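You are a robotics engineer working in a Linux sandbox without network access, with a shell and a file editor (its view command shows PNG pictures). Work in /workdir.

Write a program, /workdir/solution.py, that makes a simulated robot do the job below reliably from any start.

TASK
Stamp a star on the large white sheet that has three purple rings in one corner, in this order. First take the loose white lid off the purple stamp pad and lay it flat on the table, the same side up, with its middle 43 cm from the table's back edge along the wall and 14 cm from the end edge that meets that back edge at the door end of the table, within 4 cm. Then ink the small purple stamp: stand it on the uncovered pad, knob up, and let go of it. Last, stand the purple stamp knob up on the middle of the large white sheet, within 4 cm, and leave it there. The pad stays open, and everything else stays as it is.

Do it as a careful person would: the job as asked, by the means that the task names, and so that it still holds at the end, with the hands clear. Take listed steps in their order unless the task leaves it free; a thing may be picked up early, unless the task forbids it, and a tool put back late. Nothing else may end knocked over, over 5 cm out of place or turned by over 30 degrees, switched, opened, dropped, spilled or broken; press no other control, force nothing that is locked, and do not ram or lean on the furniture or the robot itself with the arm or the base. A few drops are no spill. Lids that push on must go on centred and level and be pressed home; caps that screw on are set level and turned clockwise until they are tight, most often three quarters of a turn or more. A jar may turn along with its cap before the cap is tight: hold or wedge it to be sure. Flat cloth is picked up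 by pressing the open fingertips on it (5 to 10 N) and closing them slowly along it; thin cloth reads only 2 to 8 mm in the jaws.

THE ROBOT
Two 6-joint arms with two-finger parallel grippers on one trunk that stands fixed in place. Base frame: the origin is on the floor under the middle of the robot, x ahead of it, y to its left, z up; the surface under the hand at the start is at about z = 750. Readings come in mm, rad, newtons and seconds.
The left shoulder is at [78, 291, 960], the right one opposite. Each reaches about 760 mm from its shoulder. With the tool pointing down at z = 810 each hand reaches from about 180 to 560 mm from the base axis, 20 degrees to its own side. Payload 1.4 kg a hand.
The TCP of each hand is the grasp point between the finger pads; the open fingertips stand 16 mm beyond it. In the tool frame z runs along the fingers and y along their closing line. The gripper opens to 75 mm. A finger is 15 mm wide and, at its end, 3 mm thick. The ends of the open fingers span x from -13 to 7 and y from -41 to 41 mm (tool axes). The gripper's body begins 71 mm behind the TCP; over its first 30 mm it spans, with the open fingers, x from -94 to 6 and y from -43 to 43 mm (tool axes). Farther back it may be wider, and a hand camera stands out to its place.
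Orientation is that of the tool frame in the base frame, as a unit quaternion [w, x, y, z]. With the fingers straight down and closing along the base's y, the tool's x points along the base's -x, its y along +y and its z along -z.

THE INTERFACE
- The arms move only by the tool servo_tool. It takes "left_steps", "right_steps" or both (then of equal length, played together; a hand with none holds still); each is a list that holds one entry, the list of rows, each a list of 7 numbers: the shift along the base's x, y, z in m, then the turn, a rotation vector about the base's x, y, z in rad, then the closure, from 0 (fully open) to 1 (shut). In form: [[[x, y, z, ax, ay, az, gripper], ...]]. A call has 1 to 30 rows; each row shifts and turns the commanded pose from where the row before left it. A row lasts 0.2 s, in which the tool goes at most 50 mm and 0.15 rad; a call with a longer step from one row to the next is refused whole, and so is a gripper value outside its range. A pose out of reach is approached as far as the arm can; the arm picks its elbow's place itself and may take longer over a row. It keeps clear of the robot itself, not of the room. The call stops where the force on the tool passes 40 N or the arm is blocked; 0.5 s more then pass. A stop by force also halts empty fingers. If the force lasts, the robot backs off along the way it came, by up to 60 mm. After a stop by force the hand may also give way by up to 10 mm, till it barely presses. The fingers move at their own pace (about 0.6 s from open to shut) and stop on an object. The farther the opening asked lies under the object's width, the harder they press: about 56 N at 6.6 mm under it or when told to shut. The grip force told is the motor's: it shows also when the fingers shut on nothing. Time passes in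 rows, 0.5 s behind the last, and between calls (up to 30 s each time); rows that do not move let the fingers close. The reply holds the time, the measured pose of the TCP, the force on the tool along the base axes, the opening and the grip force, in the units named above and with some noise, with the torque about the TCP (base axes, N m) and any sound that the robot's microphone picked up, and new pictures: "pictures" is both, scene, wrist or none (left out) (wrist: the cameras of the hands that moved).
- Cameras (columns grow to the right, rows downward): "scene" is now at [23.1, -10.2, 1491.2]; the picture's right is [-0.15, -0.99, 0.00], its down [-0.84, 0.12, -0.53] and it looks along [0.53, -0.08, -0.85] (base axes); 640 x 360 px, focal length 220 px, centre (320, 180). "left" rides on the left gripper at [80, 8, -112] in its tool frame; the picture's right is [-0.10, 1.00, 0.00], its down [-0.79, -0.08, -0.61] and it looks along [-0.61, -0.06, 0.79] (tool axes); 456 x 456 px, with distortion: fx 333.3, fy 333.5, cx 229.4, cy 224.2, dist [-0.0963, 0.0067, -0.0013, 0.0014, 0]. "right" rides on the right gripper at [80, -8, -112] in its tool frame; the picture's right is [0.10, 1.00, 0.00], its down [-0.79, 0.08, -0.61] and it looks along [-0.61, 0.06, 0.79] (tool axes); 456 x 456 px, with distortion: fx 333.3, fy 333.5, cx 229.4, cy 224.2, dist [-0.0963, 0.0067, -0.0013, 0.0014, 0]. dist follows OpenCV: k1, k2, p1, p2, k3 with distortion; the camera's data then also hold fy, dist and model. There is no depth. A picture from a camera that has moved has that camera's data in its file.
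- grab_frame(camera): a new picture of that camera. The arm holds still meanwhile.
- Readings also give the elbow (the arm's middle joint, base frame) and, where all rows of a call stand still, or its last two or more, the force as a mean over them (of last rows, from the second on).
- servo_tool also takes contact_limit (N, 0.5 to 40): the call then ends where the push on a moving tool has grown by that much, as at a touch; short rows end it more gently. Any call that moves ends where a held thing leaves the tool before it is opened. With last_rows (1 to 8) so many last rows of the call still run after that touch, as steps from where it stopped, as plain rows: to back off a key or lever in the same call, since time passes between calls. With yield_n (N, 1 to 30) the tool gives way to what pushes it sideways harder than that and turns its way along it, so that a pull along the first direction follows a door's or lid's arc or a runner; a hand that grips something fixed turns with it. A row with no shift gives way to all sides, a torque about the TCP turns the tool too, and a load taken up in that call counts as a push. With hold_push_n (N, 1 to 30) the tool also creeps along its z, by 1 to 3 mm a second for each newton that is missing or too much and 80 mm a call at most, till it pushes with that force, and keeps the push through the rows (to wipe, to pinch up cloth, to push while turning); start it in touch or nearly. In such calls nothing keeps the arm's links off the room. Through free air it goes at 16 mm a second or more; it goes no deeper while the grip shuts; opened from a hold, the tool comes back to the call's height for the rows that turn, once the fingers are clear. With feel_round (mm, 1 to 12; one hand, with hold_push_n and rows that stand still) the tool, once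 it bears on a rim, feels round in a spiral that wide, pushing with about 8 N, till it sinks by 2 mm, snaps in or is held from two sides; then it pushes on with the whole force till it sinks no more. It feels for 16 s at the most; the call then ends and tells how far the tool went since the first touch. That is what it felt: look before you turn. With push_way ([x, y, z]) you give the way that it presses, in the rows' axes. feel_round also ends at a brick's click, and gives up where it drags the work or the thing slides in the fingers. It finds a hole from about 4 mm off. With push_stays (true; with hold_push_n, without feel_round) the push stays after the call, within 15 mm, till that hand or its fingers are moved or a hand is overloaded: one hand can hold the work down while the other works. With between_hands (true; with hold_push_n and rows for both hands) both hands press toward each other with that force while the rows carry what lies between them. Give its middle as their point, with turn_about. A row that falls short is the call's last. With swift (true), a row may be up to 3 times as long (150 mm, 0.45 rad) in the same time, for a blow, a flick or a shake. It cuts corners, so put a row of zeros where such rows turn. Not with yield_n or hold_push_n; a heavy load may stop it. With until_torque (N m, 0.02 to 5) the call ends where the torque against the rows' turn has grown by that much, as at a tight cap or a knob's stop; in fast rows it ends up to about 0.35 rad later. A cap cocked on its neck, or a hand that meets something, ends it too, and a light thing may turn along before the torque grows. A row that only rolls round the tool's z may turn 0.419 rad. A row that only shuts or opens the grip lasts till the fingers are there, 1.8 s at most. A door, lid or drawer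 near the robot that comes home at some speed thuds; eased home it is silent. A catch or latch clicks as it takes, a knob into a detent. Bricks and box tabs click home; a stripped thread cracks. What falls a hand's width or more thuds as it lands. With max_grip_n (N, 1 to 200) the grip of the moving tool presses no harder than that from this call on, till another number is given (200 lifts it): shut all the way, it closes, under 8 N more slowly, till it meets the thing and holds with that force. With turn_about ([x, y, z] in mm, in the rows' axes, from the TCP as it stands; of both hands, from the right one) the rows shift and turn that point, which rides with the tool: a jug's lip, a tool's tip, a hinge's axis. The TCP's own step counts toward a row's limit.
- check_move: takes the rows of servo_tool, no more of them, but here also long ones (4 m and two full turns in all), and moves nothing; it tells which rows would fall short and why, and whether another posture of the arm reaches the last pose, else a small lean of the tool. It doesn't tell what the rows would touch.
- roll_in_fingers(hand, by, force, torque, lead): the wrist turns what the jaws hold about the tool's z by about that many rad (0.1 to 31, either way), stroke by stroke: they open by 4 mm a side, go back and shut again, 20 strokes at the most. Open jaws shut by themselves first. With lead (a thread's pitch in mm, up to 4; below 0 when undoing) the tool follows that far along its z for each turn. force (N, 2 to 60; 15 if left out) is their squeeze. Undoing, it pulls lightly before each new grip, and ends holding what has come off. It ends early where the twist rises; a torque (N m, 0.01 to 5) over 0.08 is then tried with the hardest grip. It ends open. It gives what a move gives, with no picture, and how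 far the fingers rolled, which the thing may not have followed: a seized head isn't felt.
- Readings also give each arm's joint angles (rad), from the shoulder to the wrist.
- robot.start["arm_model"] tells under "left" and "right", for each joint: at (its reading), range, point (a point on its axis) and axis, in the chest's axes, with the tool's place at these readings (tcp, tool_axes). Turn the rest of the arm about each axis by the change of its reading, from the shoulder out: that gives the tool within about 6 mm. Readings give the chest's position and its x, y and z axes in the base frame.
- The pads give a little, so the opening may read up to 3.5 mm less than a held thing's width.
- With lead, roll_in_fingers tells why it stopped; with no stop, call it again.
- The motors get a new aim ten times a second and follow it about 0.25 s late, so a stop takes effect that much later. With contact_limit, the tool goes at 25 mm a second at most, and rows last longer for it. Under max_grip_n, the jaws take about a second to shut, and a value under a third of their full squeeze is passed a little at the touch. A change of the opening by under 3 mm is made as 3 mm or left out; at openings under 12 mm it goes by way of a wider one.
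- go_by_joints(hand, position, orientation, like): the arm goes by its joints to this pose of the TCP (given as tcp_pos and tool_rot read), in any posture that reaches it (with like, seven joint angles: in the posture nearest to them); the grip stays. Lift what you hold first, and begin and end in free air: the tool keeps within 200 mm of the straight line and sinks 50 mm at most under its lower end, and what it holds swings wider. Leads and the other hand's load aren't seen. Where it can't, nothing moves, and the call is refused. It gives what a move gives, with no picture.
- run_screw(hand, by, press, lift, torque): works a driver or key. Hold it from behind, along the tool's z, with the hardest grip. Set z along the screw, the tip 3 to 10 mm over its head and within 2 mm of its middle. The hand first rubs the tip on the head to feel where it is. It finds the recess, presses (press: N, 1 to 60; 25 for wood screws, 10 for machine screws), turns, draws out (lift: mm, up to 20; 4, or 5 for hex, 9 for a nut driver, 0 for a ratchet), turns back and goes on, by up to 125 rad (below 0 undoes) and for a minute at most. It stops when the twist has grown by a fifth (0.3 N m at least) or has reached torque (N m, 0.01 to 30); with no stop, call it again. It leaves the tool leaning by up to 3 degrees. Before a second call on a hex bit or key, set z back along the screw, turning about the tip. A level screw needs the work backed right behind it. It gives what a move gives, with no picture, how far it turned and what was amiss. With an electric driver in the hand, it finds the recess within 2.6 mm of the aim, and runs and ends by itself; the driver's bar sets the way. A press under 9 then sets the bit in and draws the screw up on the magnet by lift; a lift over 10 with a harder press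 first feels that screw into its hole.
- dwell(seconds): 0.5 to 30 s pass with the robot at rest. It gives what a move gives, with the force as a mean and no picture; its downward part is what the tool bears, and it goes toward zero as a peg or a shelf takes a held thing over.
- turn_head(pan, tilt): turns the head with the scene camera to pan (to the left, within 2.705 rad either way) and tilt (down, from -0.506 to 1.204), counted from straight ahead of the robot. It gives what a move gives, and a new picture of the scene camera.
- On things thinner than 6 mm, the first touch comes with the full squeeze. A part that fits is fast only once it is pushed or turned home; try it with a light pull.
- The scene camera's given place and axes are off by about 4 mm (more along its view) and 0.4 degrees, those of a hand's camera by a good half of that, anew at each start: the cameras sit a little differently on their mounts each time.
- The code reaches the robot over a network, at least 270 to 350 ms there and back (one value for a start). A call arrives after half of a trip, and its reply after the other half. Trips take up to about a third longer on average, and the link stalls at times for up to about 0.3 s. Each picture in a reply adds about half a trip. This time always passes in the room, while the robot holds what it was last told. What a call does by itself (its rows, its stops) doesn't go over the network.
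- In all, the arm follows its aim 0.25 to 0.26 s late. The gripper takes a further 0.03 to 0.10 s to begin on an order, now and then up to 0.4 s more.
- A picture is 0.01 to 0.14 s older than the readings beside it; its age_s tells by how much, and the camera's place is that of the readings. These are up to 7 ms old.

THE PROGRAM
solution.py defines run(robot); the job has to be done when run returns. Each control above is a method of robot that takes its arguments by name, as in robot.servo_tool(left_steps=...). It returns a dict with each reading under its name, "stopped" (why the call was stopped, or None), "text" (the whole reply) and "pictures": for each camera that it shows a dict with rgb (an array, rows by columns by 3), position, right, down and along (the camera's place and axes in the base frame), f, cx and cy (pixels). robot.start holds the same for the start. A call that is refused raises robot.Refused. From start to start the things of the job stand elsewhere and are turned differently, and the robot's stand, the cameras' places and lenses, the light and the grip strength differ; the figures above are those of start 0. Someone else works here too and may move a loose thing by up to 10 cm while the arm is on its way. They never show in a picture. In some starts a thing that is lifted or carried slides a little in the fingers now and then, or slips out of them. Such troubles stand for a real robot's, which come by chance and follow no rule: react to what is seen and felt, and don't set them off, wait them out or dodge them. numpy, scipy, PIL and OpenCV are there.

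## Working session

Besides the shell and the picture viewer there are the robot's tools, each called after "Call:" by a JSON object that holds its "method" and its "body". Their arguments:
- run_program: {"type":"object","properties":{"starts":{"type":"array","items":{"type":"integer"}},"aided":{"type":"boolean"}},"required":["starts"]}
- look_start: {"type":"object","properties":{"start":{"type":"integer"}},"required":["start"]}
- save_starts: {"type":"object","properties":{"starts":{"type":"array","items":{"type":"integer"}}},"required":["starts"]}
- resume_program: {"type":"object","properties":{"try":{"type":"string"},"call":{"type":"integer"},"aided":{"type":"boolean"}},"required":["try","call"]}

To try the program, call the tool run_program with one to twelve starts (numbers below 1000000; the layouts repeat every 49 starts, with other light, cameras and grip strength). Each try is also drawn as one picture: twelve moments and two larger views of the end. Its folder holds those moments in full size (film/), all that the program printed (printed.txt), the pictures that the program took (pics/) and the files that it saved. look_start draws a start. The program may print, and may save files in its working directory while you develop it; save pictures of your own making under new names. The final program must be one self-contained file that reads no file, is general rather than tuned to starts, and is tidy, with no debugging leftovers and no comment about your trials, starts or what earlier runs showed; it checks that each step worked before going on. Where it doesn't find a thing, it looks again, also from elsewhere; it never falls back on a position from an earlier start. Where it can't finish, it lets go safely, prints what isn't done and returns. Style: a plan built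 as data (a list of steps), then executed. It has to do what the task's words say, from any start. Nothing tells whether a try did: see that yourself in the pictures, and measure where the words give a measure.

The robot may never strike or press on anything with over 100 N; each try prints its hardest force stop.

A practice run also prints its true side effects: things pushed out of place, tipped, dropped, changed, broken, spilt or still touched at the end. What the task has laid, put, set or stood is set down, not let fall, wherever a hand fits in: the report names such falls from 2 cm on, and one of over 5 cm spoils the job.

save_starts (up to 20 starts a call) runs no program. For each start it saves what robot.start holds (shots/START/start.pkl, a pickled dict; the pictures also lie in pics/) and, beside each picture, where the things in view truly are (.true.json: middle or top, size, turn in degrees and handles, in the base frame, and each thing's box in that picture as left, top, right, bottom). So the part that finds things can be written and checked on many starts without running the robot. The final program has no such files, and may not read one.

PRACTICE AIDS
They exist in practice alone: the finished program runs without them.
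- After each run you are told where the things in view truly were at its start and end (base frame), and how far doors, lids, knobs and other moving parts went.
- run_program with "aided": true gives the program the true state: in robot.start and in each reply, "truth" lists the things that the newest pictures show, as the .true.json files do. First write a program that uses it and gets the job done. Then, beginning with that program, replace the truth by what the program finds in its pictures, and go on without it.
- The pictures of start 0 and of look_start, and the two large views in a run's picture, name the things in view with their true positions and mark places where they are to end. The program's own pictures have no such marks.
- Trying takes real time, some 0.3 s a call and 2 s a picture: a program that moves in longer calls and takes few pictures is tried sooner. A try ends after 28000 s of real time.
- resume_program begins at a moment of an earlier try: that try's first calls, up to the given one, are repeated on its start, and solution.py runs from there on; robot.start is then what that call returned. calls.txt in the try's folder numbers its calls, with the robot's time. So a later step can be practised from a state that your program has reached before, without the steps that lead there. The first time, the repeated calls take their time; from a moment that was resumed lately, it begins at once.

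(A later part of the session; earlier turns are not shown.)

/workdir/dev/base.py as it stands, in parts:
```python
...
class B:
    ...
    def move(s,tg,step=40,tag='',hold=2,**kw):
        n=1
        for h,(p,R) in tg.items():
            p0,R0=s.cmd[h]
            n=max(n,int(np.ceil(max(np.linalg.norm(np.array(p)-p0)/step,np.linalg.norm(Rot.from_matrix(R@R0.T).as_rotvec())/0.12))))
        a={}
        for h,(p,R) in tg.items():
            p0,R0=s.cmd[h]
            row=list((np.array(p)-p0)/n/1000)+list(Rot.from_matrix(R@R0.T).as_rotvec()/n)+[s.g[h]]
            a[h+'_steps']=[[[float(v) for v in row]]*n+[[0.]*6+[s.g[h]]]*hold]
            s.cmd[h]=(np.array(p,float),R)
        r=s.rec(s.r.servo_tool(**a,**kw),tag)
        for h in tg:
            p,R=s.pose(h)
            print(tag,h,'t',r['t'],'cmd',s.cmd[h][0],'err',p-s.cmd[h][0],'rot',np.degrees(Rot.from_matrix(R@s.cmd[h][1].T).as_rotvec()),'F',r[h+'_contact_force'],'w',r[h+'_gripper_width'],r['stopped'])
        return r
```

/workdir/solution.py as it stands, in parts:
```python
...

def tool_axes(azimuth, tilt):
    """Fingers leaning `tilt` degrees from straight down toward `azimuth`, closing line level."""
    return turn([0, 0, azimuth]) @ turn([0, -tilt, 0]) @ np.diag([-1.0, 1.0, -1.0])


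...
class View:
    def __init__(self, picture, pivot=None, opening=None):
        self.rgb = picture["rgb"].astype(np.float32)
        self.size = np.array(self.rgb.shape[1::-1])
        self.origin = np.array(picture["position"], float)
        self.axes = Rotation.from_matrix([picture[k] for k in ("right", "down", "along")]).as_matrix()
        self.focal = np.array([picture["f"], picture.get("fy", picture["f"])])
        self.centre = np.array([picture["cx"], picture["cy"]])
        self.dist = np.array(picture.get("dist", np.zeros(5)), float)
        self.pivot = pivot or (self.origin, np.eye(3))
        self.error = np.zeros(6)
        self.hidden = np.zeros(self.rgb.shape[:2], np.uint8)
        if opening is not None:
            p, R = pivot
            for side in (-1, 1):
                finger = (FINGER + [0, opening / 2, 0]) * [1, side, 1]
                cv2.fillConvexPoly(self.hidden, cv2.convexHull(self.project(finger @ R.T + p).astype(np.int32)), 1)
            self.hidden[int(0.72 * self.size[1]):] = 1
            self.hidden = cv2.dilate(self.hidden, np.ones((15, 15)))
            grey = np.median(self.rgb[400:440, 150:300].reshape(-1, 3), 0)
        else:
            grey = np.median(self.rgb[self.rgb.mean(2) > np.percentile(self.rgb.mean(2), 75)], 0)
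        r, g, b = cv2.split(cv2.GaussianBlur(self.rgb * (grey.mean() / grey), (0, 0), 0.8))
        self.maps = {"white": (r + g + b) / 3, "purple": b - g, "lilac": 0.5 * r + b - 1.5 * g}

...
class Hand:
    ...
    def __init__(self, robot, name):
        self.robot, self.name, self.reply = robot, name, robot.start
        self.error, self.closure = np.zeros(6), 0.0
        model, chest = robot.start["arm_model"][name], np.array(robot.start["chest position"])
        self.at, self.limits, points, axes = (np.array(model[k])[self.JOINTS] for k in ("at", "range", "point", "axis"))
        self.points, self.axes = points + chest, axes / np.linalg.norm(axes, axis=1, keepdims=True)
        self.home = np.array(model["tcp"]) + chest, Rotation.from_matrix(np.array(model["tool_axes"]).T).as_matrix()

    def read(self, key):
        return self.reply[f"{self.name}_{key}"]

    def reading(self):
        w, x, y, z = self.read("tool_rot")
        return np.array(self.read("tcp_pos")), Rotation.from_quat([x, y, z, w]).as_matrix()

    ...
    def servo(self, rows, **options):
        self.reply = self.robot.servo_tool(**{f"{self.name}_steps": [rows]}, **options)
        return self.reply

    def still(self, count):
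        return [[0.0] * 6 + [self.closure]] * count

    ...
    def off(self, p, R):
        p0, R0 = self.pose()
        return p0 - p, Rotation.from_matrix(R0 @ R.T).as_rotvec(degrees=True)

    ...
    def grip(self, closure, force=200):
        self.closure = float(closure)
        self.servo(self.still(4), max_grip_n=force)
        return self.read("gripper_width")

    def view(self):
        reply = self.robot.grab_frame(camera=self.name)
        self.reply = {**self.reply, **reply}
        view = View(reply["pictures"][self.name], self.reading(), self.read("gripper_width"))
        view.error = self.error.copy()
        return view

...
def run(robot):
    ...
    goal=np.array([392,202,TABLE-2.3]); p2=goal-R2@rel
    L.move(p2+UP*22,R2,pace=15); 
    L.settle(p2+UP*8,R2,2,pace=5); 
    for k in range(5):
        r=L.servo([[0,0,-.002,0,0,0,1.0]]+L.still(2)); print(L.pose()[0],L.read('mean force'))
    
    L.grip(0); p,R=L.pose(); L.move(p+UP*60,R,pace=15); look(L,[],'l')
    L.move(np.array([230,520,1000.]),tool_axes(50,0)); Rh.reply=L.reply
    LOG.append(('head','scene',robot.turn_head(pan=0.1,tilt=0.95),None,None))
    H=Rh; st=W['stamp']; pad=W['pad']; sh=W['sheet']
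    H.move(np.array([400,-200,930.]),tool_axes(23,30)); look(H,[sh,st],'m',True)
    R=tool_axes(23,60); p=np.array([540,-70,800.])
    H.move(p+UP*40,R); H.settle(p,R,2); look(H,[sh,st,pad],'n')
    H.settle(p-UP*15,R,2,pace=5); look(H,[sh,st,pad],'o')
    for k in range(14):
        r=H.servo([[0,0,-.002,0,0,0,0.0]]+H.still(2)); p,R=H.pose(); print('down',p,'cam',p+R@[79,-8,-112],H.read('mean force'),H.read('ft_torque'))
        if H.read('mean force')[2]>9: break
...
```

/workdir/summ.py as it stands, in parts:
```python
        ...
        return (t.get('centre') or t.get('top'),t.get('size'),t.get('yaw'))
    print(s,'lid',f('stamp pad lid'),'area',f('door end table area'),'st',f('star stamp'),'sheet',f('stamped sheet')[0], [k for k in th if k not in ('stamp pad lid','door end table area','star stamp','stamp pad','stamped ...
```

View /tmp/b.png

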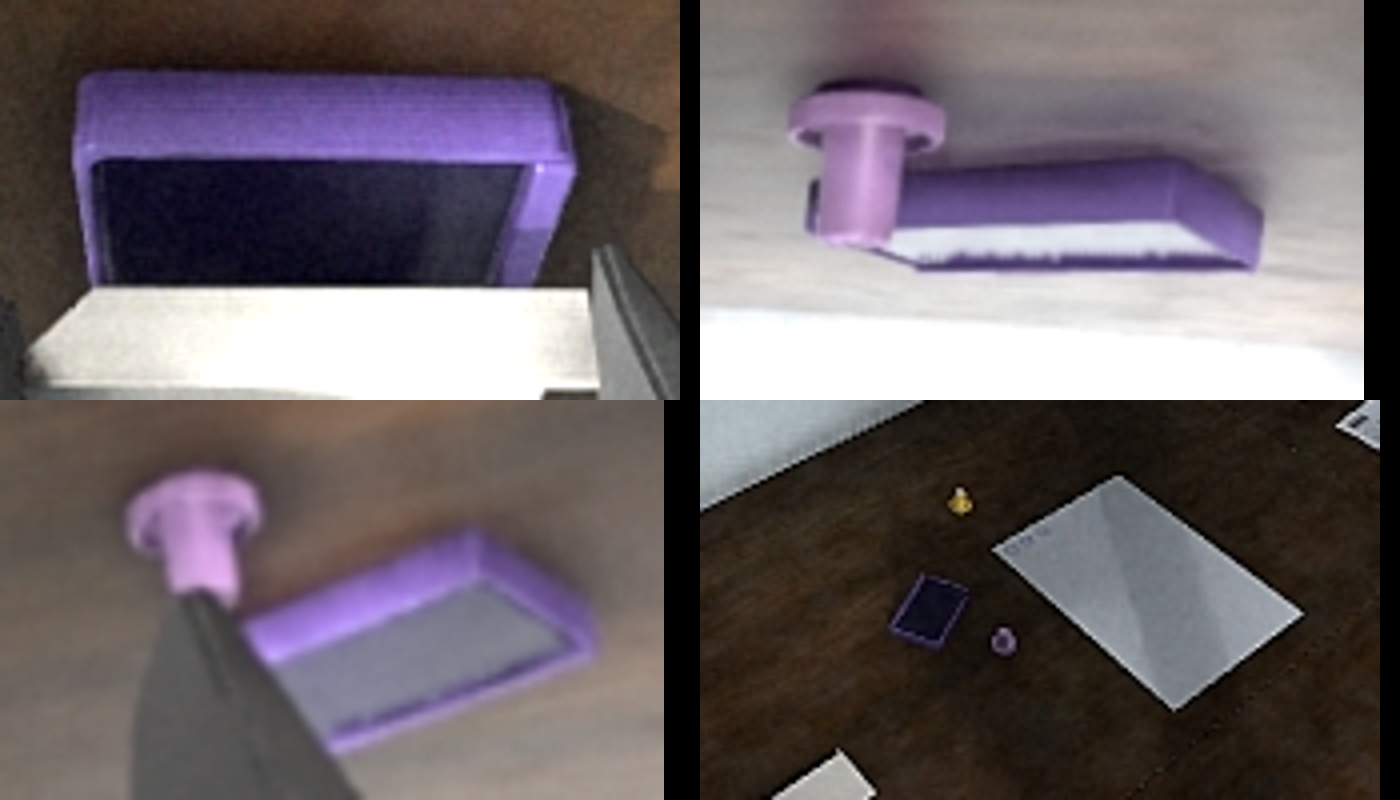

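```bash
cd /workdir; cat > dev/main.py <<'E'
"""Uncover the purple stamp pad, ink the purple stamp and stand it on the large white sheet.

The head camera finds the things and the table's corner. Each hand then fits the things' outlines in its
own camera, which also tells how far the hand lies from its readings. Units: mm, degrees, newtons.
"""
from collections import namedtuple

import cv2
import numpy as np
from scipy.ndimage import map_coordinates
from scipy.optimize import least_squares
from scipy.spatial.transform import Rotation

TABLE = 750.0
LID_FROM_BACK_EDGE, LID_FROM_END_EDGE = 430.0, 140.0
UP = np.array([0.0, 0.0, 1.0])


class Failed(Exception):
    """A step did not work out."""


# ---------------------------------------------------------------- geometry

def turn(rotvec):
    return Rotation.from_rotvec(rotvec, degrees=True).as_matrix()


def heading(azimuth):
    return np.array([np.cos(np.radians(azimuth)), np.sin(np.radians(azimuth)), 0.0])


def azimuth_of(vector):
    return np.degrees(np.arctan2(vector[1], vector[0]))


def apart(a, b):
    return np.linalg.norm((a - b)[:2])


def tool_axes(azimuth, lean):
    """Fingers leaning from straight down toward the azimuth, with their closing line level."""
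    return turn(azimuth * UP) @ turn([0, -lean, 0]) @ np.diag([-1.0, 1.0, -1.0])


def prism(profile, x0, x1):
    return np.array([(x, y, z) for x in (x0, x1) for y, z in profile], float)


def lathe(profile):
    return np.array([r * heading(a) + z * UP for r, z in profile for a in range(0, 360, 15)])


# Each thing as convex parts in its own axes, from the middle of its foot.
LID_WALL = [(-31.5, 12.7), (31.5, 12.7), (31.5, 0), (-24, 0), (-31.5, 8.4)]
LID_PLATE = [(-31.5, 12.7), (25.3, 12.7), (25.3, 11.7), (-31.5, 8.4)]
SHAPES = {
    "lid": [prism(LID_PLATE, -46, 46), prism(LID_WALL, -46, -44), prism(LID_WALL, 44, 46)],
    "pad": [prism([(-30, 0), (30, 0), (30, 13), (-30, 13)], -43, 43)],
    "stamp": [lathe([(13.8, 2.4), (13.8, 7.4)]), lathe([(7.8, 7.4), (6.6, 25.6), (4.7, 27)])],
    "sheet": [prism([(-105, 0), (105, 0)], -148.5, 148.5)],
}
COLOURS = {"lid": "white", "sheet": "white", "pad": "purple", "stamp": "lilac"}
LID_ON_PAD, INK_HEIGHT = 2.3, 12.5

# One finger in the tool's axes, with y from its inner face: its outline as the hand camera sees it, and its bulk.
FINGER_OUTLINE = np.array([(-37.1, 0, -30), (-24.9, 0, -10), (-16.4, 0, 3), (-5.4, 0, 15), (7.2, 0.3, 16),
                           (7, 3.6, 9), (8, 6, -12), (10, 9.9, -28), (11.5, 14.9, -44)])
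FINGER_BULK = np.vstack([FINGER_OUTLINE, [(-55, 0, -62), (13, 0, -62), (13, 28, -62)]])
FINGERTIP = np.array([6.5, 0.0, 16.0])
FULL_OPENING = 75.0
CAMERA, CAMERA_LOWEST = np.array([80.0, 0.0, -112.0]), TABLE + 22.0

# How far a fit may turn and shift a thing (about and along the base's x, y, z).
FIXED = np.zeros(6)
STANDING = np.array([0, 0, 8, 25, 25, 0.0])
LOOSE = np.array([5, 5, 5, 5, 5, 5.0])


class Thing:
    def __init__(self, name, foot, yaw=0.0):
        self.name, self.foot, self.axes = name, np.array(foot, float), turn(yaw * UP)

    @property
    def yaw(self):
        return azimuth_of(self.axes[:, 0])

    def place(self, points, change=FIXED):
        return np.asarray(points, float) @ (turn(change[:3]) @ self.axes).T + self.foot + change[3:]

    def holds(self, point, margin=0.0):
        """Whether the point lies over the thing, at least the margin inside its edges."""
        half = np.abs(np.vstack(SHAPES[self.name])).max(0)
        return bool((np.abs((point - self.foot) @ self.axes) < half - margin)[:2].all())


# ---------------------------------------------------------------- pictures

class View:
    """A picture with its camera. `error` is how the camera's carrier is turned and shifted from its reading."""

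    def __init__(self, picture, grey, carrier=None, mount=np.zeros(3)):
        self.size = np.array(picture["rgb"].shape[1::-1])
        self.carrier = carrier or (np.array(picture["position"]), np.eye(3))
        self.origin = np.array(picture["position"]) + self.carrier[1] @ mount
        self.axes = Rotation.from_matrix([picture[k] for k in ("right", "down", "along")]).as_matrix()
        self.focal = np.array([picture["f"], picture.get("fy", picture["f"])])
        self.centre = np.array([picture["cx"], picture["cy"]])
        self.dist = np.array(picture.get("dist", np.zeros(5)), float)
        self.error = np.zeros(6)
        self.hidden = np.zeros(picture["rgb"].shape[:2], np.uint8)
        r, g, b = cv2.split(cv2.GaussianBlur((picture["rgb"] * (grey.mean() / grey)).astype(np.float32), (0, 0), 0.8))
        white = (r + g + b) / 3
        self.maps = {"white": white, "purple": b - g, "brown": (r - np.maximum(g, b)) / (white + 10),
                     "lilac": np.clip(4 * np.minimum(r - g, b - g) - 0.2 * white, 0, r),
                     "cool": 100 * (b - r) / (white + 10), "shade": 100 * np.log(white + 10)}

    def project(self, points, error=None):
        error = self.error if error is None else error
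        p, R = self.carrier
        as_read = ((points - p) @ R - error[3:]) @ turn(error[:3]) @ R.T + p
        cam = (as_read - self.origin) @ self.axes.T
        x, y = (np.clip(cam[..., k] / np.maximum(cam[..., 2], 1.0), -1.7, 1.7) for k in (0, 1))
        k1, k2, p1, p2, k3 = self.dist
        r2 = x * x + y * y
        radial = 1 + r2 * (k1 + r2 * (k2 + r2 * k3))
        bent = np.stack([x * radial + 2 * p1 * x * y + p2 * (r2 + 2 * x * x),
                         y * radial + p1 * (r2 + 2 * y * y) + 2 * p2 * x * y], -1)
        return bent * self.focal + self.centre

    def sample(self, colour, uv):
        return map_coordinates(self.maps[colour], [uv[..., 1], uv[..., 0]], order=1, mode="nearest")

    def contrast(self, colour, uv, normals, width):
        return self.sample(colour, uv - width * normals) - self.sample(colour, uv + width * normals)

    def sees(self, uv):
        px = np.clip(np.round(uv).astype(int), 0, self.size - 1)
        return (uv > 2).all(-1) & (uv < self.size - 3).all(-1) & (self.hidden[px[..., 1], px[..., 0]] == 0)

    def project_tool(self, points):
        return self.project(points @ self.carrier[1].T + self.carrier[0], np.zeros(6))

    def hide_gripper(self, opening):
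        for side in (-1, 1):
            finger = self.project_tool((FINGER_BULK + [0, opening / 2, 0]) * [1, side, 1])
            cv2.fillConvexPoly(self.hidden, cv2.convexHull(np.round(finger).astype(np.int32)), 1)
        self.hidden[int(0.72 * self.size[1]):] = 1
        self.hidden = cv2.dilate(self.hidden, np.ones((9, 9)))

    def mount_offset(self, opening):
        """How far a hand camera sits from its given place, found from where it sees the two fingers."""
        shares = ((np.arange(6) + 0.5) / 6)[:, None]
        ways = np.repeat(np.diff(FINGER_OUTLINE, axis=0), len(shares), 0)
        one = np.vstack([a + shares * (b - a) for a, b in zip(FINGER_OUTLINE, FINGER_OUTLINE[1:])]) + [0, opening / 2, 0]
        points, ways = np.vstack([one * [1, -1, 1], one]), np.vstack([ways * [1, -1, 1], -ways])
        normals = normals_of(self.project_tool(points + 0.01 * ways) - self.project_tool(points))
        normals *= np.sign(normals[0, 0])
        best = np.zeros(3)
        for span, step, width in ((8, 1.0, 2.5), (1.2, 0.3, 1.2)):
            offsets = best + grid(span, step, 3)
            uv = self.project_tool(points - offsets[:, None])
            cool, shade = (self.contrast(colour, uv, normals, width) for colour in ("cool", "shade"))
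            best = offsets[np.sqrt(np.hypot(np.maximum(cool, 0), 0.3 * shade)).mean(1).argmax()]
        return best

    def hulls(self, thing):
        return [cv2.convexHull(self.project(thing.place(part)).astype(np.float32)) for part in SHAPES[thing.name]]

    def outline(self, thing, others):
        """The outline of a thing as far as it shows: points in its own axes, their pixels, outward normals."""
        order = ("sheet", "pad", "lid", "stamp")
        covers = [h for o in others if order.index(o.name) > order.index(thing.name) for h in self.hulls(o)]
        hulls, rows = self.hulls(thing), []
        for k, part in enumerate(SHAPES[thing.name]):
            corners = self.project(thing.place(part)).astype(np.float32)
            ring = cv2.convexHull(corners, returnPoints=False)[:, 0]
            for a, b in zip(ring, np.roll(ring, -1)):
                count = min(50, int(np.linalg.norm(corners[a] - corners[b]) / 4 + 0.85))
                if not count:
                    continue
                points = part[a] + ((np.arange(count) + 0.5) / count)[:, None] * (part[b] - part[a])
                uv = self.project(thing.place(points))
                normals = normals_of(self.project(thing.place(points + 0.01 * (part[b] - part[a]))) - uv)
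                for point, at, normal in zip(points, uv, normals):
                    beside = tuple(map(float, at + 1.5 * normal))
                    if (all(cv2.pointPolygonTest(h, beside, False) < 0 for j, h in enumerate(hulls) if j != k)
                            and all(cv2.pointPolygonTest(h, beside, True) < -3 for h in covers)):
                        rows.append(np.r_[point, at, normal])
        rows = np.array(rows).reshape(-1, 7)
        rows = rows[self.sees(rows[:, 3:5]) & rows[:, 5:].any(1)]
        return rows[:, :3], rows[:, 3:5], rows[:, 5:]

    def edges(self, colour, uv, normals, reach):
        """Where a colour falls off most along each normal, and whether that is a clear edge."""
        offsets = np.arange(-reach - 0.5, reach + 0.6, 0.5)
        probes = uv[:, None] + offsets[:, None] * normals[:, None]
        fall = self.contrast(colour, probes, normals[:, None], 0.5) * self.sees(probes)
        k = fall[:, 1:-1].argmax(1) + 1
        a, b, c = (fall[np.arange(len(k)), k + d] for d in (-1, 0, 1))
        shift = offsets[k] + 0.25 * np.clip((a - c) / np.minimum(a - 2 * b + c, -1e-6), -1, 1)
        return uv + normals * shift[:, None], b > 2.5

    def common_shift(self, things, span):
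        """The shift in the picture that lays the things' outlines best on their edges."""
        shifts = grid(span, 3, 2)
        score = np.zeros(len(shifts))
        for thing in things:
            _, uv, normals = self.outline(thing, things)
            moved = uv + shifts[:, None]
            fall = self.contrast(COLOURS[thing.name], moved, normals, 3) * self.sees(moved)
            score += np.sqrt(np.clip(fall, 0, 60)).sum(1) / np.sqrt(len(uv) + 20)
        return shifts[(score * (1 - 0.1 * np.linalg.norm(shifts, axis=1) / span)).argmax()]

    def fit(self, freedom, doubt, span=0, reaches=(9, 6, 3, 2)):
        """Fit the view's error (within `doubt`: degrees, mm) and the poses of the things (keys of `freedom`)
        to the picture's edges. Gives for each thing the share of its outline that was matched."""
        things = list(freedom)
        sigma = np.array([np.repeat(doubt, 3)] + [freedom[t] for t in things], float)
        free, start, spent = sigma > 0, self.error.copy(), np.zeros(sigma.shape)
        shift = self.common_shift(things, span) if span else np.zeros(2)

        def changes(step):
            change = np.zeros(sigma.shape)
            change[free] = step * sigma[free]
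            return change

        def misses(change):
            return [((self.project(thing.place(points, own), self.error + change[0]) - edge) * normals).sum(1)
                    for thing, own, (points, normals, edge, _) in zip(things, change[1:], matches)]

        def cost(step):
            miss = np.concatenate([m[match[3]] for m, match in zip(misses(changes(step)), matches)])
            return np.r_[0.7 * np.sign(miss) * np.sqrt(np.log1p((miss / scale) ** 2)), spent[free] / sigma[free] + step]

        for reach in reaches:
            matches = []
            for thing in things:
                points, uv, normals = self.outline(thing, things)
                matches.append((points, normals, *self.edges(COLOURS[thing.name], uv + shift, normals, reach)))
            scale, shift = max(0.7, reach / 4, np.linalg.norm(shift) / 4), np.zeros(2)
            change = changes(least_squares(cost, np.zeros(free.sum()), max_nfev=12).x)
            left = misses(change)
            spent += change
            self.error = start + spent[0]
            for thing, own in zip(things, change[1:]):
                thing.foot, thing.axes = thing.foot + own[3:], turn(own[:3]) @ thing.axes
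        return {thing.name: np.sum((np.abs(miss) < 1.2) & match[3]) / max(len(miss), 12)
                for thing, miss, match in zip(things, left, matches)}


def grid(span, step, dimensions):
    ticks = np.arange(-span, span + step / 2, step)
    return np.stack(np.meshgrid(*[ticks] * dimensions), -1).reshape(-1, dimensions)


def normals_of(ways):
    return ways[:, ::-1] * [1, -1] / (np.linalg.norm(ways, axis=1, keepdims=True) + 1e-9)


class TopView:
    """A picture of the head camera, laid out on the table's plane."""
    CELL = 2.5

    def __init__(self, picture):
        rgb = picture["rgb"].reshape(-1, 3).astype(float)
        self.view = View(picture, np.median(rgb[rgb.sum(1) > np.percentile(rgb.sum(1), 80)], 0))
        self.points = np.stack(np.meshgrid(np.arange(100, 1150, self.CELL), np.arange(-600, 800, self.CELL), TABLE), -1)[:, :, 0]
        uv = self.view.project(self.points)
        self.seen = self.view.sees(uv)
        self.maps = {c: self.view.sample(c, uv) * self.seen for c in ("white", "purple", "lilac", "brown")}
        wood = cv2.GaussianBlur(self.maps["brown"], (0, 0), 2) > 0.06
        self.rim = max(self.blobs(wood, 5), key=cv2.contourArea, default=None)
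        if self.rim is None:
            raise Failed("the table was not found")
        self.table = cv2.fillPoly(np.zeros(wood.shape, np.uint8), [self.rim], 1) > 0
        self.wood_level = np.median(self.maps["white"][self.table & wood])

    @staticmethod
    def blobs(mask, thinnest=1):
        mask = cv2.morphologyEx(mask.astype(np.uint8), cv2.MORPH_OPEN, np.ones((thinnest, thinnest)))
        return cv2.findContours(mask, cv2.RETR_EXTERNAL, cv2.CHAIN_APPROX_NONE)[0]

    def lowered(self, point, height):
        """The foot of what shows at this point of the plane and stands this high over it."""
        eye = self.view.origin
        return np.r_[(eye + (point - eye) * (1 - height / (eye[2] - TABLE)))[:2], TABLE]

    def corner(self):
        """The table's corner at the door end, the left one when facing the wall, and the azimuth toward the wall."""
        dark = (self.maps["white"] < 1.6 * self.wood_level) & self.seen
        wall = cv2.dilate((~dark & self.seen & ~self.table).astype(np.uint8), np.ones((3, 3))) > 0
        near = cv2.dilate(self.table.astype(np.uint8), np.ones((9, 9))) > 0
        rim = self.points[dark & wall & near]
        middle = self.points[self.table].mean(0)

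        def edge(azimuth):
            depth = (rim - middle) @ heading(azimuth)
            count = np.convolve(np.histogram(depth, np.arange(0, 1000, 2))[0], np.ones(3), "same")
            return count.max(), rim[np.abs(depth - 2 * count.argmax() - 1) < 5]

        back = edge(max(np.arange(-80, 80, 0.5), key=lambda a: edge(a)[0]))[1]
        if len(back) < 100:
            raise Failed("the table's back edge was not found")
        normal = np.linalg.svd(back[:, :2] - back[:, :2].mean(0), full_matrices=False)[2][1]
        azimuth = azimuth_of(normal * np.sign(normal[0]))
        end = edge(azimuth + 90)[1]
        if len(end) < 20:
            raise Failed("the table's end edge was not found")
        to_wall, to_door = heading(azimuth), heading(azimuth + 90)
        return np.median(back @ to_wall) * to_wall + np.median(end @ to_door) * to_door + TABLE * UP, azimuth

    def rectangle(self, name, mask, size, slack, height):
        """The blob on the table that is nearest to this size, as a thing."""
        best = None
        for blob in self.blobs(mask & self.table, 3):
            (column, row), sides, angle = cv2.minAreaRect(blob)
            miss = np.abs(np.sort(sides)[::-1] * self.CELL - size).max()
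            if miss < slack and cv2.contourArea(blob) > 0.7 * sides[0] * sides[1]:
                middle = self.points[0, 0] + self.CELL * np.array([column, row, 0])
                yaw = angle if sides[0] > sides[1] else angle + 90
                slack, best = miss, Thing(name, self.lowered(middle, height), (yaw + 90) % 180 - 90)
        return best

    def things(self):
        white, purple, lilac = (self.maps[c] for c in ("white", "purple", "lilac"))
        bright = white > np.sqrt(self.wood_level * np.percentile(white[self.table], 97))
        bright &= purple < 0.25 * white
        found = [self.rectangle("sheet", bright, (297, 210), 35, 0),
                 self.rectangle("lid", bright, (94, 59), 20, 11),
                 self.rectangle("pad", cv2.GaussianBlur(purple, (0, 0), 1.2) > 0.08 * self.wood_level, (92, 64), 20, 8)]
        found = [thing for thing in found if thing]
        if found:
            self.view.fit({thing: STANDING for thing in found}, (0, 0), reaches=(2, 1.5))
        spots = cv2.GaussianBlur(lilac, (0, 0), 2.5) * self.table * (np.linalg.norm(self.points[..., :2], axis=2) < 880)
        if spots.max() > 0.5 * self.wood_level:
            peak = self.points.reshape(-1, 3)[spots.argmax()]
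            weights = spots ** 2 * (np.linalg.norm(self.points - peak, axis=2) < 20)
            found.append(Thing("stamp", self.lowered(np.tensordot(weights, self.points, 2) / weights.sum(), 12)))
        return {thing.name: thing for thing in found}


# ---------------------------------------------------------------- the robot

class Link:
    """Calls the robot and keeps its newest reply."""

    def __init__(self, robot):
        self.robot, self.reply = robot, robot.start

    def call(self, control, **arguments):
        try:
            self.reply = getattr(self.robot, control)(**arguments)
        except self.robot.Refused as refusal:
            raise Failed(f"{control} was refused: {refusal}") from refusal
        return self.reply


class Hand:
    """One arm. Its poses are true ones: the readings corrected by the error that its camera has shown."""
    JOINTS = [0, 1, 3, 4, 5, 6]

    def __init__(self, link, name):
        self.link, self.name = link, name
        self.error, self.closure, self.parked, self.load = np.zeros(6), 0.0, False, None
        start = link.robot.start
        model, chest = start["arm_model"][name], np.array(start["chest position"])
        self.at, self.limits, points, axes = (np.array(model[k])[self.JOINTS] for k in ("at", "range", "point", "axis"))
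        self.points, self.axes = points + chest, axes / np.linalg.norm(axes, axis=1, keepdims=True)
        self.home = np.array(model["tcp"]) + chest, Rotation.from_matrix(np.array(model["tool_axes"]).T).as_matrix()
        picture = start["pictures"][name]
        rows, columns = picture["rgb"].shape[:2]
        gripper = picture["rgb"][int(0.88 * rows):int(0.97 * rows), columns // 3:2 * columns // 3]
        self.grey = gripper.reshape(-1, 3).mean(0)
        self.mount = View(picture, self.grey, self.reading()).mount_offset(self.opening)

    def read(self, key):
        return self.link.reply[f"{self.name}_{key}"]

    @property
    def opening(self):
        return self.read("gripper_width")

    @property
    def push(self):
        """The upward force on the tool, the joints' friction included."""
        return self.link.reply.get(f"{self.name}_mean force", self.read("contact_force"))[2]

    def reading(self):
        w, x, y, z = self.read("tool_rot")
        return np.array(self.read("tcp_pos")), Rotation.from_quat([x, y, z, w]).as_matrix()

    def pose(self):
        p, R = self.reading()
        return p + R @ self.error[3:], R @ turn(self.error[:3])

    def as_read(self, p, R):
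        R = R @ turn(self.error[:3]).T
        return p - R @ self.error[3:], R

    def bearing(self, point):
        return azimuth_of(point - self.points[0])

    def elbow_bend(self, p, R):
        """The elbow's bend in rad with the tool at this pose; 0 if that is out of reach."""
        p, R = self.as_read(p, R)
        q = self.at.copy()
        for _ in range(40):
            rot, shift, points, axes = np.eye(3), np.zeros(3), [], []
            for point, axis, angle in zip(self.points, self.axes, q - self.at):
                points.append(rot @ point + shift)
                axes.append(rot @ axis)
                joint = turn(np.degrees(angle) * axis)
                shift, rot = shift + rot @ (point - joint @ point), rot @ joint
            tcp, axes = rot @ self.home[0] + shift, np.array(axes)
            miss = np.r_[p - tcp, 200 * Rotation.from_matrix(R @ (rot @ self.home[1]).T).as_rotvec()]
            if np.linalg.norm(miss) < 0.3:
                return q[2]
            jacobian = np.vstack([np.cross(axes, tcp - np.array(points)).T, 200 * axes.T])
            step = np.linalg.solve(jacobian.T @ jacobian + 25 * np.eye(6), jacobian.T @ miss)
            q = np.clip(q + step * min(1, 0.3 / np.abs(step).max()), *self.limits.T)
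        return 0.0

    def servo(self, steps, rest=2, **options):
        """Play steps (mm and rad), then stand still. Fails if that is stopped or the load is gone."""
        rows = [[*map(float, np.r_[step[:3] / 1000, step[3:]]), self.closure] for step in [*steps, *np.zeros((rest, 6))]]
        self.parked = False
        stopped = self.link.call("servo_tool", **{f"{self.name}_steps": [rows]}, **options)["stopped"]
        if self.load and not GRIPS[self.load.name].width[0] < self.opening < GRIPS[self.load.name].width[1]:
            name, self.load = self.load.name, None
            raise Failed(f"the {name} slipped out of the fingers")
        if stopped:
            raise Failed(f"the {self.name} hand was stopped: {stopped}")

    def move(self, p, R, pace=30.0):
        """Go straight to a pose, by up to `pace` mm a row, easing in and out."""
        (p, R), (p0, R0) = self.as_read(p, R), self.reading()
        way = np.r_[p - p0, Rotation.from_matrix(R @ R0.T).as_rotvec()]
        count = int(min(np.ceil(max(np.linalg.norm(way[:3]) / pace, np.linalg.norm(way[3:]) / 0.09)) + 1, 28))
        weights = np.minimum(np.minimum(np.arange(count) + 1, count - np.arange(count)), 2.0)
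        self.servo(np.outer(weights / weights.sum(), way))

    def settle(self, p, R, within, pace=10.0, tries=5):
        """Move again and again by what is missing, since the soft joints stop short."""
        for _ in range(tries):
            p0, R0 = self.pose()
            if np.linalg.norm(p - p0) < within and Rotation.from_matrix(R @ R0.T).magnitude() < 0.02:
                return
            self.move(p, R, pace)
            if self.push > 12:
                raise Failed(f"the {self.name} hand bears on something")

    def rise(self, height, pace=15.0):
        p, R = self.pose()
        self.move(p + height * UP - 0.3 * height * heading(self.bearing(p)) * (height > 40), R, pace)

    def jaws(self, opening, force=200):
        self.closure = float(1 - opening / FULL_OPENING)
        self.servo([], rest=4, max_grip_n=force)

    def park(self):
        """Lift the hand clear and swing it aside, out of the head's view."""
        if self.parked:
            return
        height = TABLE + 130 - self.pose()[0][2]
        if height > 20:
            self.rise(height)
        side, self.closure = 1 if self.name == "left" else -1, 0.0
        self.move(np.array([230, side * 520, TABLE + 250]), tool_axes(side * 50, 0), pace=35)
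        self.parked = True

    def look(self, freedom, doubt, span=0):
        """Take a picture and fit the things and the hand's error to it. Gives how well each thing matched."""
        picture = self.link.call("grab_frame", camera=self.name)["pictures"][self.name]
        view = View(picture, self.grey, self.reading(), self.mount)
        view.hide_gripper(self.opening)
        view.error = self.error.copy()
        matched = view.fit(freedom, doubt, span)
        if max(matched.values()) > 0.5:
            self.error = view.error
        return matched

    def lower_until_borne(self, height):
        """Creep down until the support, expected with the TCP at this height, bears the load; then ease off."""
        friction, pressed = 2.0, 0.0
        for _ in range(25):
            before = self.pose()[0][2]
            self.servo([np.array([0, 0, -2.0, 0, 0, 0])])
            now = self.pose()[0][2]
            if before - now > 1.0 and self.push < friction + 2.5:
                friction, pressed = max(friction, min(self.push, 4.0)), 0.0
            elif self.push > friction:
                pressed += 2.0 - (before - now)
            if self.push > friction + (3 if now < height + 5 else 7) or now < height - 9:
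                break
        self.servo([np.array([0, 0, max(pressed - 1, 0), 0, 0, 0])])


# ---------------------------------------------------------------- grips

def lid_grip(hand, lid, lean):
    """The tool's pose on the lid. Along one long side the pad lies bare, so the jaws take the lid's near end wall,
    turned a little so that the finger on that side bears on the wall's corner and stands off the pad."""
    side = 1 if lid.axes[:, 0] @ (lid.foot - hand.points[0]) > 0 else -1
    azimuth = lid.yaw + (10 if side > 0 else 170)
    R = tool_axes(azimuth, lean)
    corner = lid.place([-46 * side, 31.5, 0])
    p = corner - 6.5 * heading(azimuth) - 32.7 * side * heading(azimuth + 90)
    p[2] = max(corner[2] + 1.7, TABLE + 3) - (R @ FINGERTIP)[2]
    return p, R


def stamp_grip(hand, stamp, lean):
    """The tool's pose on the stamp's knob, leaning no more than keeps the hand's camera off the table."""
    azimuth = hand.bearing(stamp.foot)
    while True:
        R = tool_axes(azimuth, lean)
        p = stamp.foot + 11.5 * UP - R @ FINGERTIP + 1.5 * heading(azimuth)
        if (p + R @ CAMERA)[2] > CAMERA_LOWEST:
            return p, R
        lean -= 1


Grip = namedtuple("Grip", "pose opening force width")
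GRIPS = {"lid": Grip(lid_grip, 75.0, 14, (56.0, 70.0)), "stamp": Grip(stamp_grip, 52.0, 25, (8.0, 19.0))}


def least_lean(hand, *things):
    """The least lean with which the hand can hold each of these, and lift it, with its elbow still bent."""
    for bend in (0.6, 0.35):
        for lean in range(28, 63, 2):
            poses = (GRIPS[thing.name].pose(hand, thing, lean) for thing in things)
            if all(hand.elbow_bend(p + 20 * UP, R) > bend for p, R in poses):
                return lean
    return np.inf


# ---------------------------------------------------------------- the job

class Job:
    GAZES = [(0.15, 0.9), (0.45, 0.95), (-0.15, 0.85), (0.15, 1.1)]

    def __init__(self, robot):
        self.link = Link(robot)
        self.hands = [Hand(self.link, name) for name in ("left", "right")]
        self.things, self.corner, self.to_wall = {}, None, None

    def survey(self, *wanted):
        """With the hands aside, find the things with the head, turning it elsewhere while some are missing."""
        for hand in self.hands:
            hand.park()
        found, trouble = {}, None
        for pan, tilt in self.GAZES:
            if np.abs(np.subtract(self.link.reply["head pan, tilt"], (pan, tilt))).max() > 0.02:
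                self.link.call("turn_head", pan=pan, tilt=tilt)
            try:
                top = TopView(self.link.call("grab_frame", camera="scene")["pictures"]["scene"])
                found = {**top.things(), **found}
                if self.corner is None:
                    self.corner, self.to_wall = top.corner()
            except Failed as failure:
                trouble = failure
                continue
            missing = [name for name in ("sheet", *wanted) if name not in found]
            if not missing:
                break
            trouble = Failed(f"the {missing[0]} was not found")
        else:
            raise trouble
        lid, pad, stamp = (found.get(name) for name in ("lid", "pad", "stamp"))
        if lid and not pad:
            lid.foot[2] += LID_ON_PAD
        if stamp and pad:
            foot = top.lowered(stamp.foot, INK_HEIGHT) + INK_HEIGHT * UP
            if pad.holds(foot, 3):
                stamp.foot = foot
        self.things = found

    def landmarks(self, hand):
        """The things that steady a hand's fit. From low down the sheet is too thin a sliver for that."""
        p, R = hand.pose()
        if (p + R @ CAMERA)[2] < TABLE + 50:
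            return {}
        return {self.things["sheet"]: FIXED}

    def sight(self, hand, thing, wide=False):
        """Find a standing thing anew in the hand's camera."""
        freedom = {**self.landmarks(hand), thing: STANDING}
        pad = self.things.get("pad")
        if pad and thing.name == "stamp" and pad.holds(thing.foot):
            freedom[pad] = STANDING
        doubt = (4, 10) if wide else (1, 4) if len(freedom) > 1 else (0.4, 3)
        if hand.look(freedom, doubt, span=57 if wide else 15)[thing.name] < 0.55:
            raise Failed(f"the {thing.name} is not where it was seen")

    def orient_lid(self, hand, lid):
        """The head cannot tell the lid's two long sides apart; the hand's camera can."""
        turned = Thing("lid", lid.foot, lid.yaw + 180)
        scores = [hand.look({**self.landmarks(hand), one: STANDING}, (4, 10), span=57)["lid"] for one in (turned, lid)]
        if scores[0] > scores[1]:
            lid.foot, lid.axes = turned.foot, turned.axes

    def pick(self, hand, thing, target):
        """Close in on the thing in stages, looking at each, and grip it. Gives the lean that it is held with."""
        grip = GRIPS[thing.name]
        p, R = grip.pose(hand, thing, least_lean(hand, thing, target))
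        hand.closure = 1 - grip.opening / FULL_OPENING
        hand.move(p + 85 * UP - 35 * heading(hand.bearing(p)), R)
        if thing.name == "lid":
            self.orient_lid(hand, thing)
        self.sight(hand, thing, wide=True)
        lean = least_lean(hand, thing, target)
        if lean == np.inf:
            raise Failed(f"the {thing.name} is out of reach")
        for height, within in ((40, 4.0), (18, 1.5), (0, 1.2)):
            for _ in range(3):
                p, R = grip.pose(hand, thing, lean)
                hand.settle(p + height * UP, R, within)
                self.sight(hand, thing)
                miss = np.linalg.norm(grip.pose(hand, thing, lean)[0] + height * UP - hand.pose()[0])
                if miss < 1.7 * within:
                    break
            if miss > within + 5:
                raise Failed(f"the {hand.name} hand does not get to the {thing.name}")
        hand.jaws(0, grip.force)
        if not grip.width[0] < hand.opening < grip.width[1]:
            raise Failed(f"the fingers did not get hold of the {thing.name}")
        hand.load = thing
        return lean

    def carry(self, hand, p, R):
        """Carry in short legs, so that the load keeps its height."""
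        p0, R0 = hand.pose()
        way = Rotation.from_matrix(R @ R0.T).as_rotvec(degrees=True)
        legs = int(apart(p, p0) / 90) + 1
        for share in np.arange(1, legs + 1) / legs:
            hand.move(p0 + share * (p - p0), turn(share * way) @ R0, pace=14)

    def bring(self, step):
        """Pick the step's thing up, stand it on its target, let go and look at it."""
        thing, target = self.things[step.thing], step.target(self)
        hand = min(self.hands, key=lambda h: least_lean(h, thing, target))
        if least_lean(hand, thing, target) == np.inf:
            raise Failed(f"no hand reaches both the {thing.name} and its place")
        grip = GRIPS[thing.name]
        lean = self.pick(hand, thing, target)
        p, R = hand.pose()
        hold = (thing.foot - p) @ R * [1, thing.name == "lid", 1]
        level = max(thing.foot[2], target.foot[2], TABLE + INK_HEIGHT) + 9
        hand.settle(p + (level - thing.foot[2]) * UP, R, 3.0, pace=6)
        R = grip.pose(hand, target, lean)[1]
        self.carry(hand, np.r_[target.foot[:2], level] - R @ hold, R)
        if step.support == "pad":
            for _ in range(2):
                hand.settle(np.r_[target.foot[:2], level] - R @ hold, R, 2.0)
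                p, now = hand.pose()
                thing.foot = p + now @ hold
                matched = hand.look({self.things["pad"]: STANDING, thing: LOOSE}, (0.7, 3), span=24)
                if matched["pad"] < 0.5:
                    raise Failed("the pad is not where it was seen")
                if matched["stamp"] > 0.55:
                    p, now = hand.pose()
                    hold = (thing.foot - p) @ now
                target = step.target(self)
        p = target.foot - R @ hold
        hand.settle(p + 6 * UP, R, 2.0, pace=6)
        hand.lower_until_borne(p[2])
        p, R = hand.pose()
        thing.foot, thing.axes = np.r_[(p + R @ hold)[:2], target.foot[2]], target.axes
        self.let_go(hand)
        self.sight(hand, thing, wide=True)

    def let_go(self, hand):
        """Open the fingers, after setting down what they still hold in the air, and draw the hand away."""
        opening = GRIPS[hand.load.name].opening if hand.load else FULL_OPENING
        hand.load = None
        hand.jaws(opening)
        p, R = hand.pose()
        hand.settle(p + 25 * UP, R, 8.0)
        hand.rise(55)

    def lid_place(self):
        foot = self.corner - LID_FROM_BACK_EDGE * heading(self.to_wall) - LID_FROM_END_EDGE * heading(self.to_wall + 90)
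        yaw = self.to_wall - 90
        return Thing("lid", foot, yaw if self.things["lid"].axes[:, 0] @ heading(yaw) > 0 else yaw + 180)

    def ink_place(self):
        """On the ink, a little toward the right shoulder, from which the pad is a long reach."""
        pad = self.things["pad"]
        way = np.sign((self.hands[1].points[0] - pad.foot) @ pad.axes)
        return Thing("stamp", pad.place([10 * way[0], 3 * way[1], INK_HEIGHT]))

    def sheet_place(self):
        return Thing("stamp", self.things["sheet"].foot)

    def holds(self, step):
        thing, target = self.things[step.thing], step.target(self)
        return apart(thing.foot, target.foot) < step.within

    def do(self, step):
        for _ in range(5):
            try:
                self.survey(step.thing, step.support)
                if not self.holds(step):
                    self.bring(step)
                    self.survey(step.thing, step.support)
                if self.holds(step):
                    return True
                print(f"{step.words}: the {step.thing} is not in its place")
            except Failed as failure:
                print(f"{step.words}: {failure}")
                for hand in self.hands:
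                    if not hand.parked:
                        self.let_go(hand)
        return False


Step = namedtuple("Step", "words thing support target within")
PLAN = [
    Step("lay the lid on the table", "lid", "sheet", Job.lid_place, 22),
    Step("stand the stamp on the pad", "stamp", "pad", Job.ink_place, 16),
    Step("stand the stamp on the sheet", "stamp", "sheet", Job.sheet_place, 22),
]


def run(robot):
    job = Job(robot)
    for number, step in enumerate(PLAN):
        if not job.do(step):
            print("Not done:", "; ".join(s.words for s in PLAN[number:]))
            return
    print("Done.")
E
cat > dev/wrap.py <<'E'


# ======== development wrapper ========
import pickle, copy, time
np.set_printoptions(precision=1, suppress=True, linewidth=220)
LOG = []
def _tr(reply):
    return ' '.join(f"{t['name'].split()[-1]}{[int(v) for v in t['centre'][:2]]}z{t['foot_top_z'][0]:.0f}y{t['yaw']:.0f}t{t['tilt']}" for t in reply.get('truth', []) if 'tilt' in t and t['name'] != 'sun stamp')
def _th(t):
    return f"{t.name}{t.foot}y{t.yaw:.1f}t{np.degrees(np.arccos(min(1,t.axes[2,2]))):.0f}"
_call = Link.call
def call(self, control, **a):
    r = _call(self, control, **a)
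    self.n = getattr(self, 'n', 0) + 1
    if control == 'servo_tool':
        h = 'left' if 'left_steps' in a else 'right'
        rows = np.array(a[h + '_steps'][0])
        print(f"  #{self.n} t{r['t']} {h[0]} d{rows[:,:3].sum(0)*1000} at{np.array(r[h+'_tcp_pos'])} F{np.array(r.get(h+'_mean force',r[h+'_contact_force']))} w{r[h+'_gripper_width']} g{r[h+'_grasp_force']} el{r[h+'_joint angles'][3]:.2f}", r['stopped'] or '', [l for l in r['text'].split('\n') if 'sound' in l or 'heard' in l or 'short' in l] or '')
    return r
Link.call = call
_fit = View.fit
def fit(self, freedom, doubt, span=0, **k):
    self.before = ([(t.name, t.foot.copy(), t.axes.copy(), f) for t, f in freedom.items()], self.error.copy(), doubt, span)
    m = _fit(self, freedom, doubt, span, **k)
    View.last = (self, list(freedom), m)
    return m
View.fit = fit
def _draw(rgb, v, things, name):
    im = rgb[..., ::-1].copy()
    for t in things:
        for u in v.outline(t, things)[1]: im[int(round(u[1])), int(round(u[0]))] = (0, 255, 0)
    cv2.imwrite(name, im)
_look = Hand.look
def look(self, freedom, doubt, span=0):
    m = _look(self, freedom, doubt, span)
    v, things, _ = View.last; r = self.link.reply
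    print(f"LOOK #{self.link.n} {self.name[0]} err{v.error} tcp{self.pose()[0]}", ' '.join(f"{_th(t)}q{m[t.name]:.2f}" if t.name != 'sheet' else f"sh{m[t.name]:.2f}" for t in things), '|', _tr(r))
    LOG.append(dict(kind='look', n=self.link.n, hand=self.name, reply=r, grey=self.grey, mount=self.mount, before=v.before))
    _draw(r['pictures'][self.name]['rgb'], v, things, f"v{self.link.n:03d}_{self.name[0]}.png")
    return m
Hand.look = look
_survey = Job.survey
def survey(self, *w):
    try:
        _survey(self, *w)
    finally:
        LOG.append(dict(kind='head', n=self.link.n, reply=self.link.reply))
    print(f"SURVEY #{self.link.n}", ' '.join(_th(t) for t in self.things.values()), 'goal', self.lid_place().foot if 'lid' in self.things else None, '|', _tr(self.link.reply))
Job.survey = survey
_run = run
def run(robot):
    try:
        _run(robot)
    finally:
        pickle.dump(LOG, open('log.pkl', 'wb'))
E
cat > dev/testhead.py <<'E'
import sys,pickle,time; sys.path.insert(0,'/workdir/dev')
from main import *
np.set_printoptions(precision=1,suppress=True,linewidth=200)
P=[r['pictures']['scene'] for tag,r in pickle.load(open('/workdir/runs/004_start0/log.pkl','rb')) if tag=='head']
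P=[P[0],P[1],P[4]]+[l[2]['pictures']['scene'] for l in pickle.load(open('/workdir/runs/007_start1/log.pkl','rb')) if l[0]=='head']
for p in P:
    t0=time.time(); T=TopView(p); c,a=T.corner(); th=T.things()
    print(c,round(a,2),c-430*heading(a)-140*heading(a+90),[(t.name,t.foot,round(t.yaw,1)) for t in th.values()],round(time.time()-t0,1))
class R: start=pickle.load(open('/workdir/shots/0/start.pkl','rb'))
t0=time.time();j=Job(R);print([h.mount for h in j.hands],time.time()-t0)
t0=time.time();print([least_lean(h,Thing('stamp',[540,-13,750]),Thing('stamp',[628,119,762])) for h in j.hands],time.time()-t0)
E
python3 dev/testhead.py; cat dev/main.py dev/wrap.py > solution.py
```

```text
Traceback (most recent call last):
  File "/workdir/dev/testhead.py", line 7, in <module>
    t0=time.time(); T=TopView(p); c,a=T.corner(); th=T.things()
                                      ~~~~~~~~^^
  File "/workdir/dev/main.py", line 304, in corner
    raise Failed("the table's back edge was not found")
main.Failed: the table's back edge was not found
```

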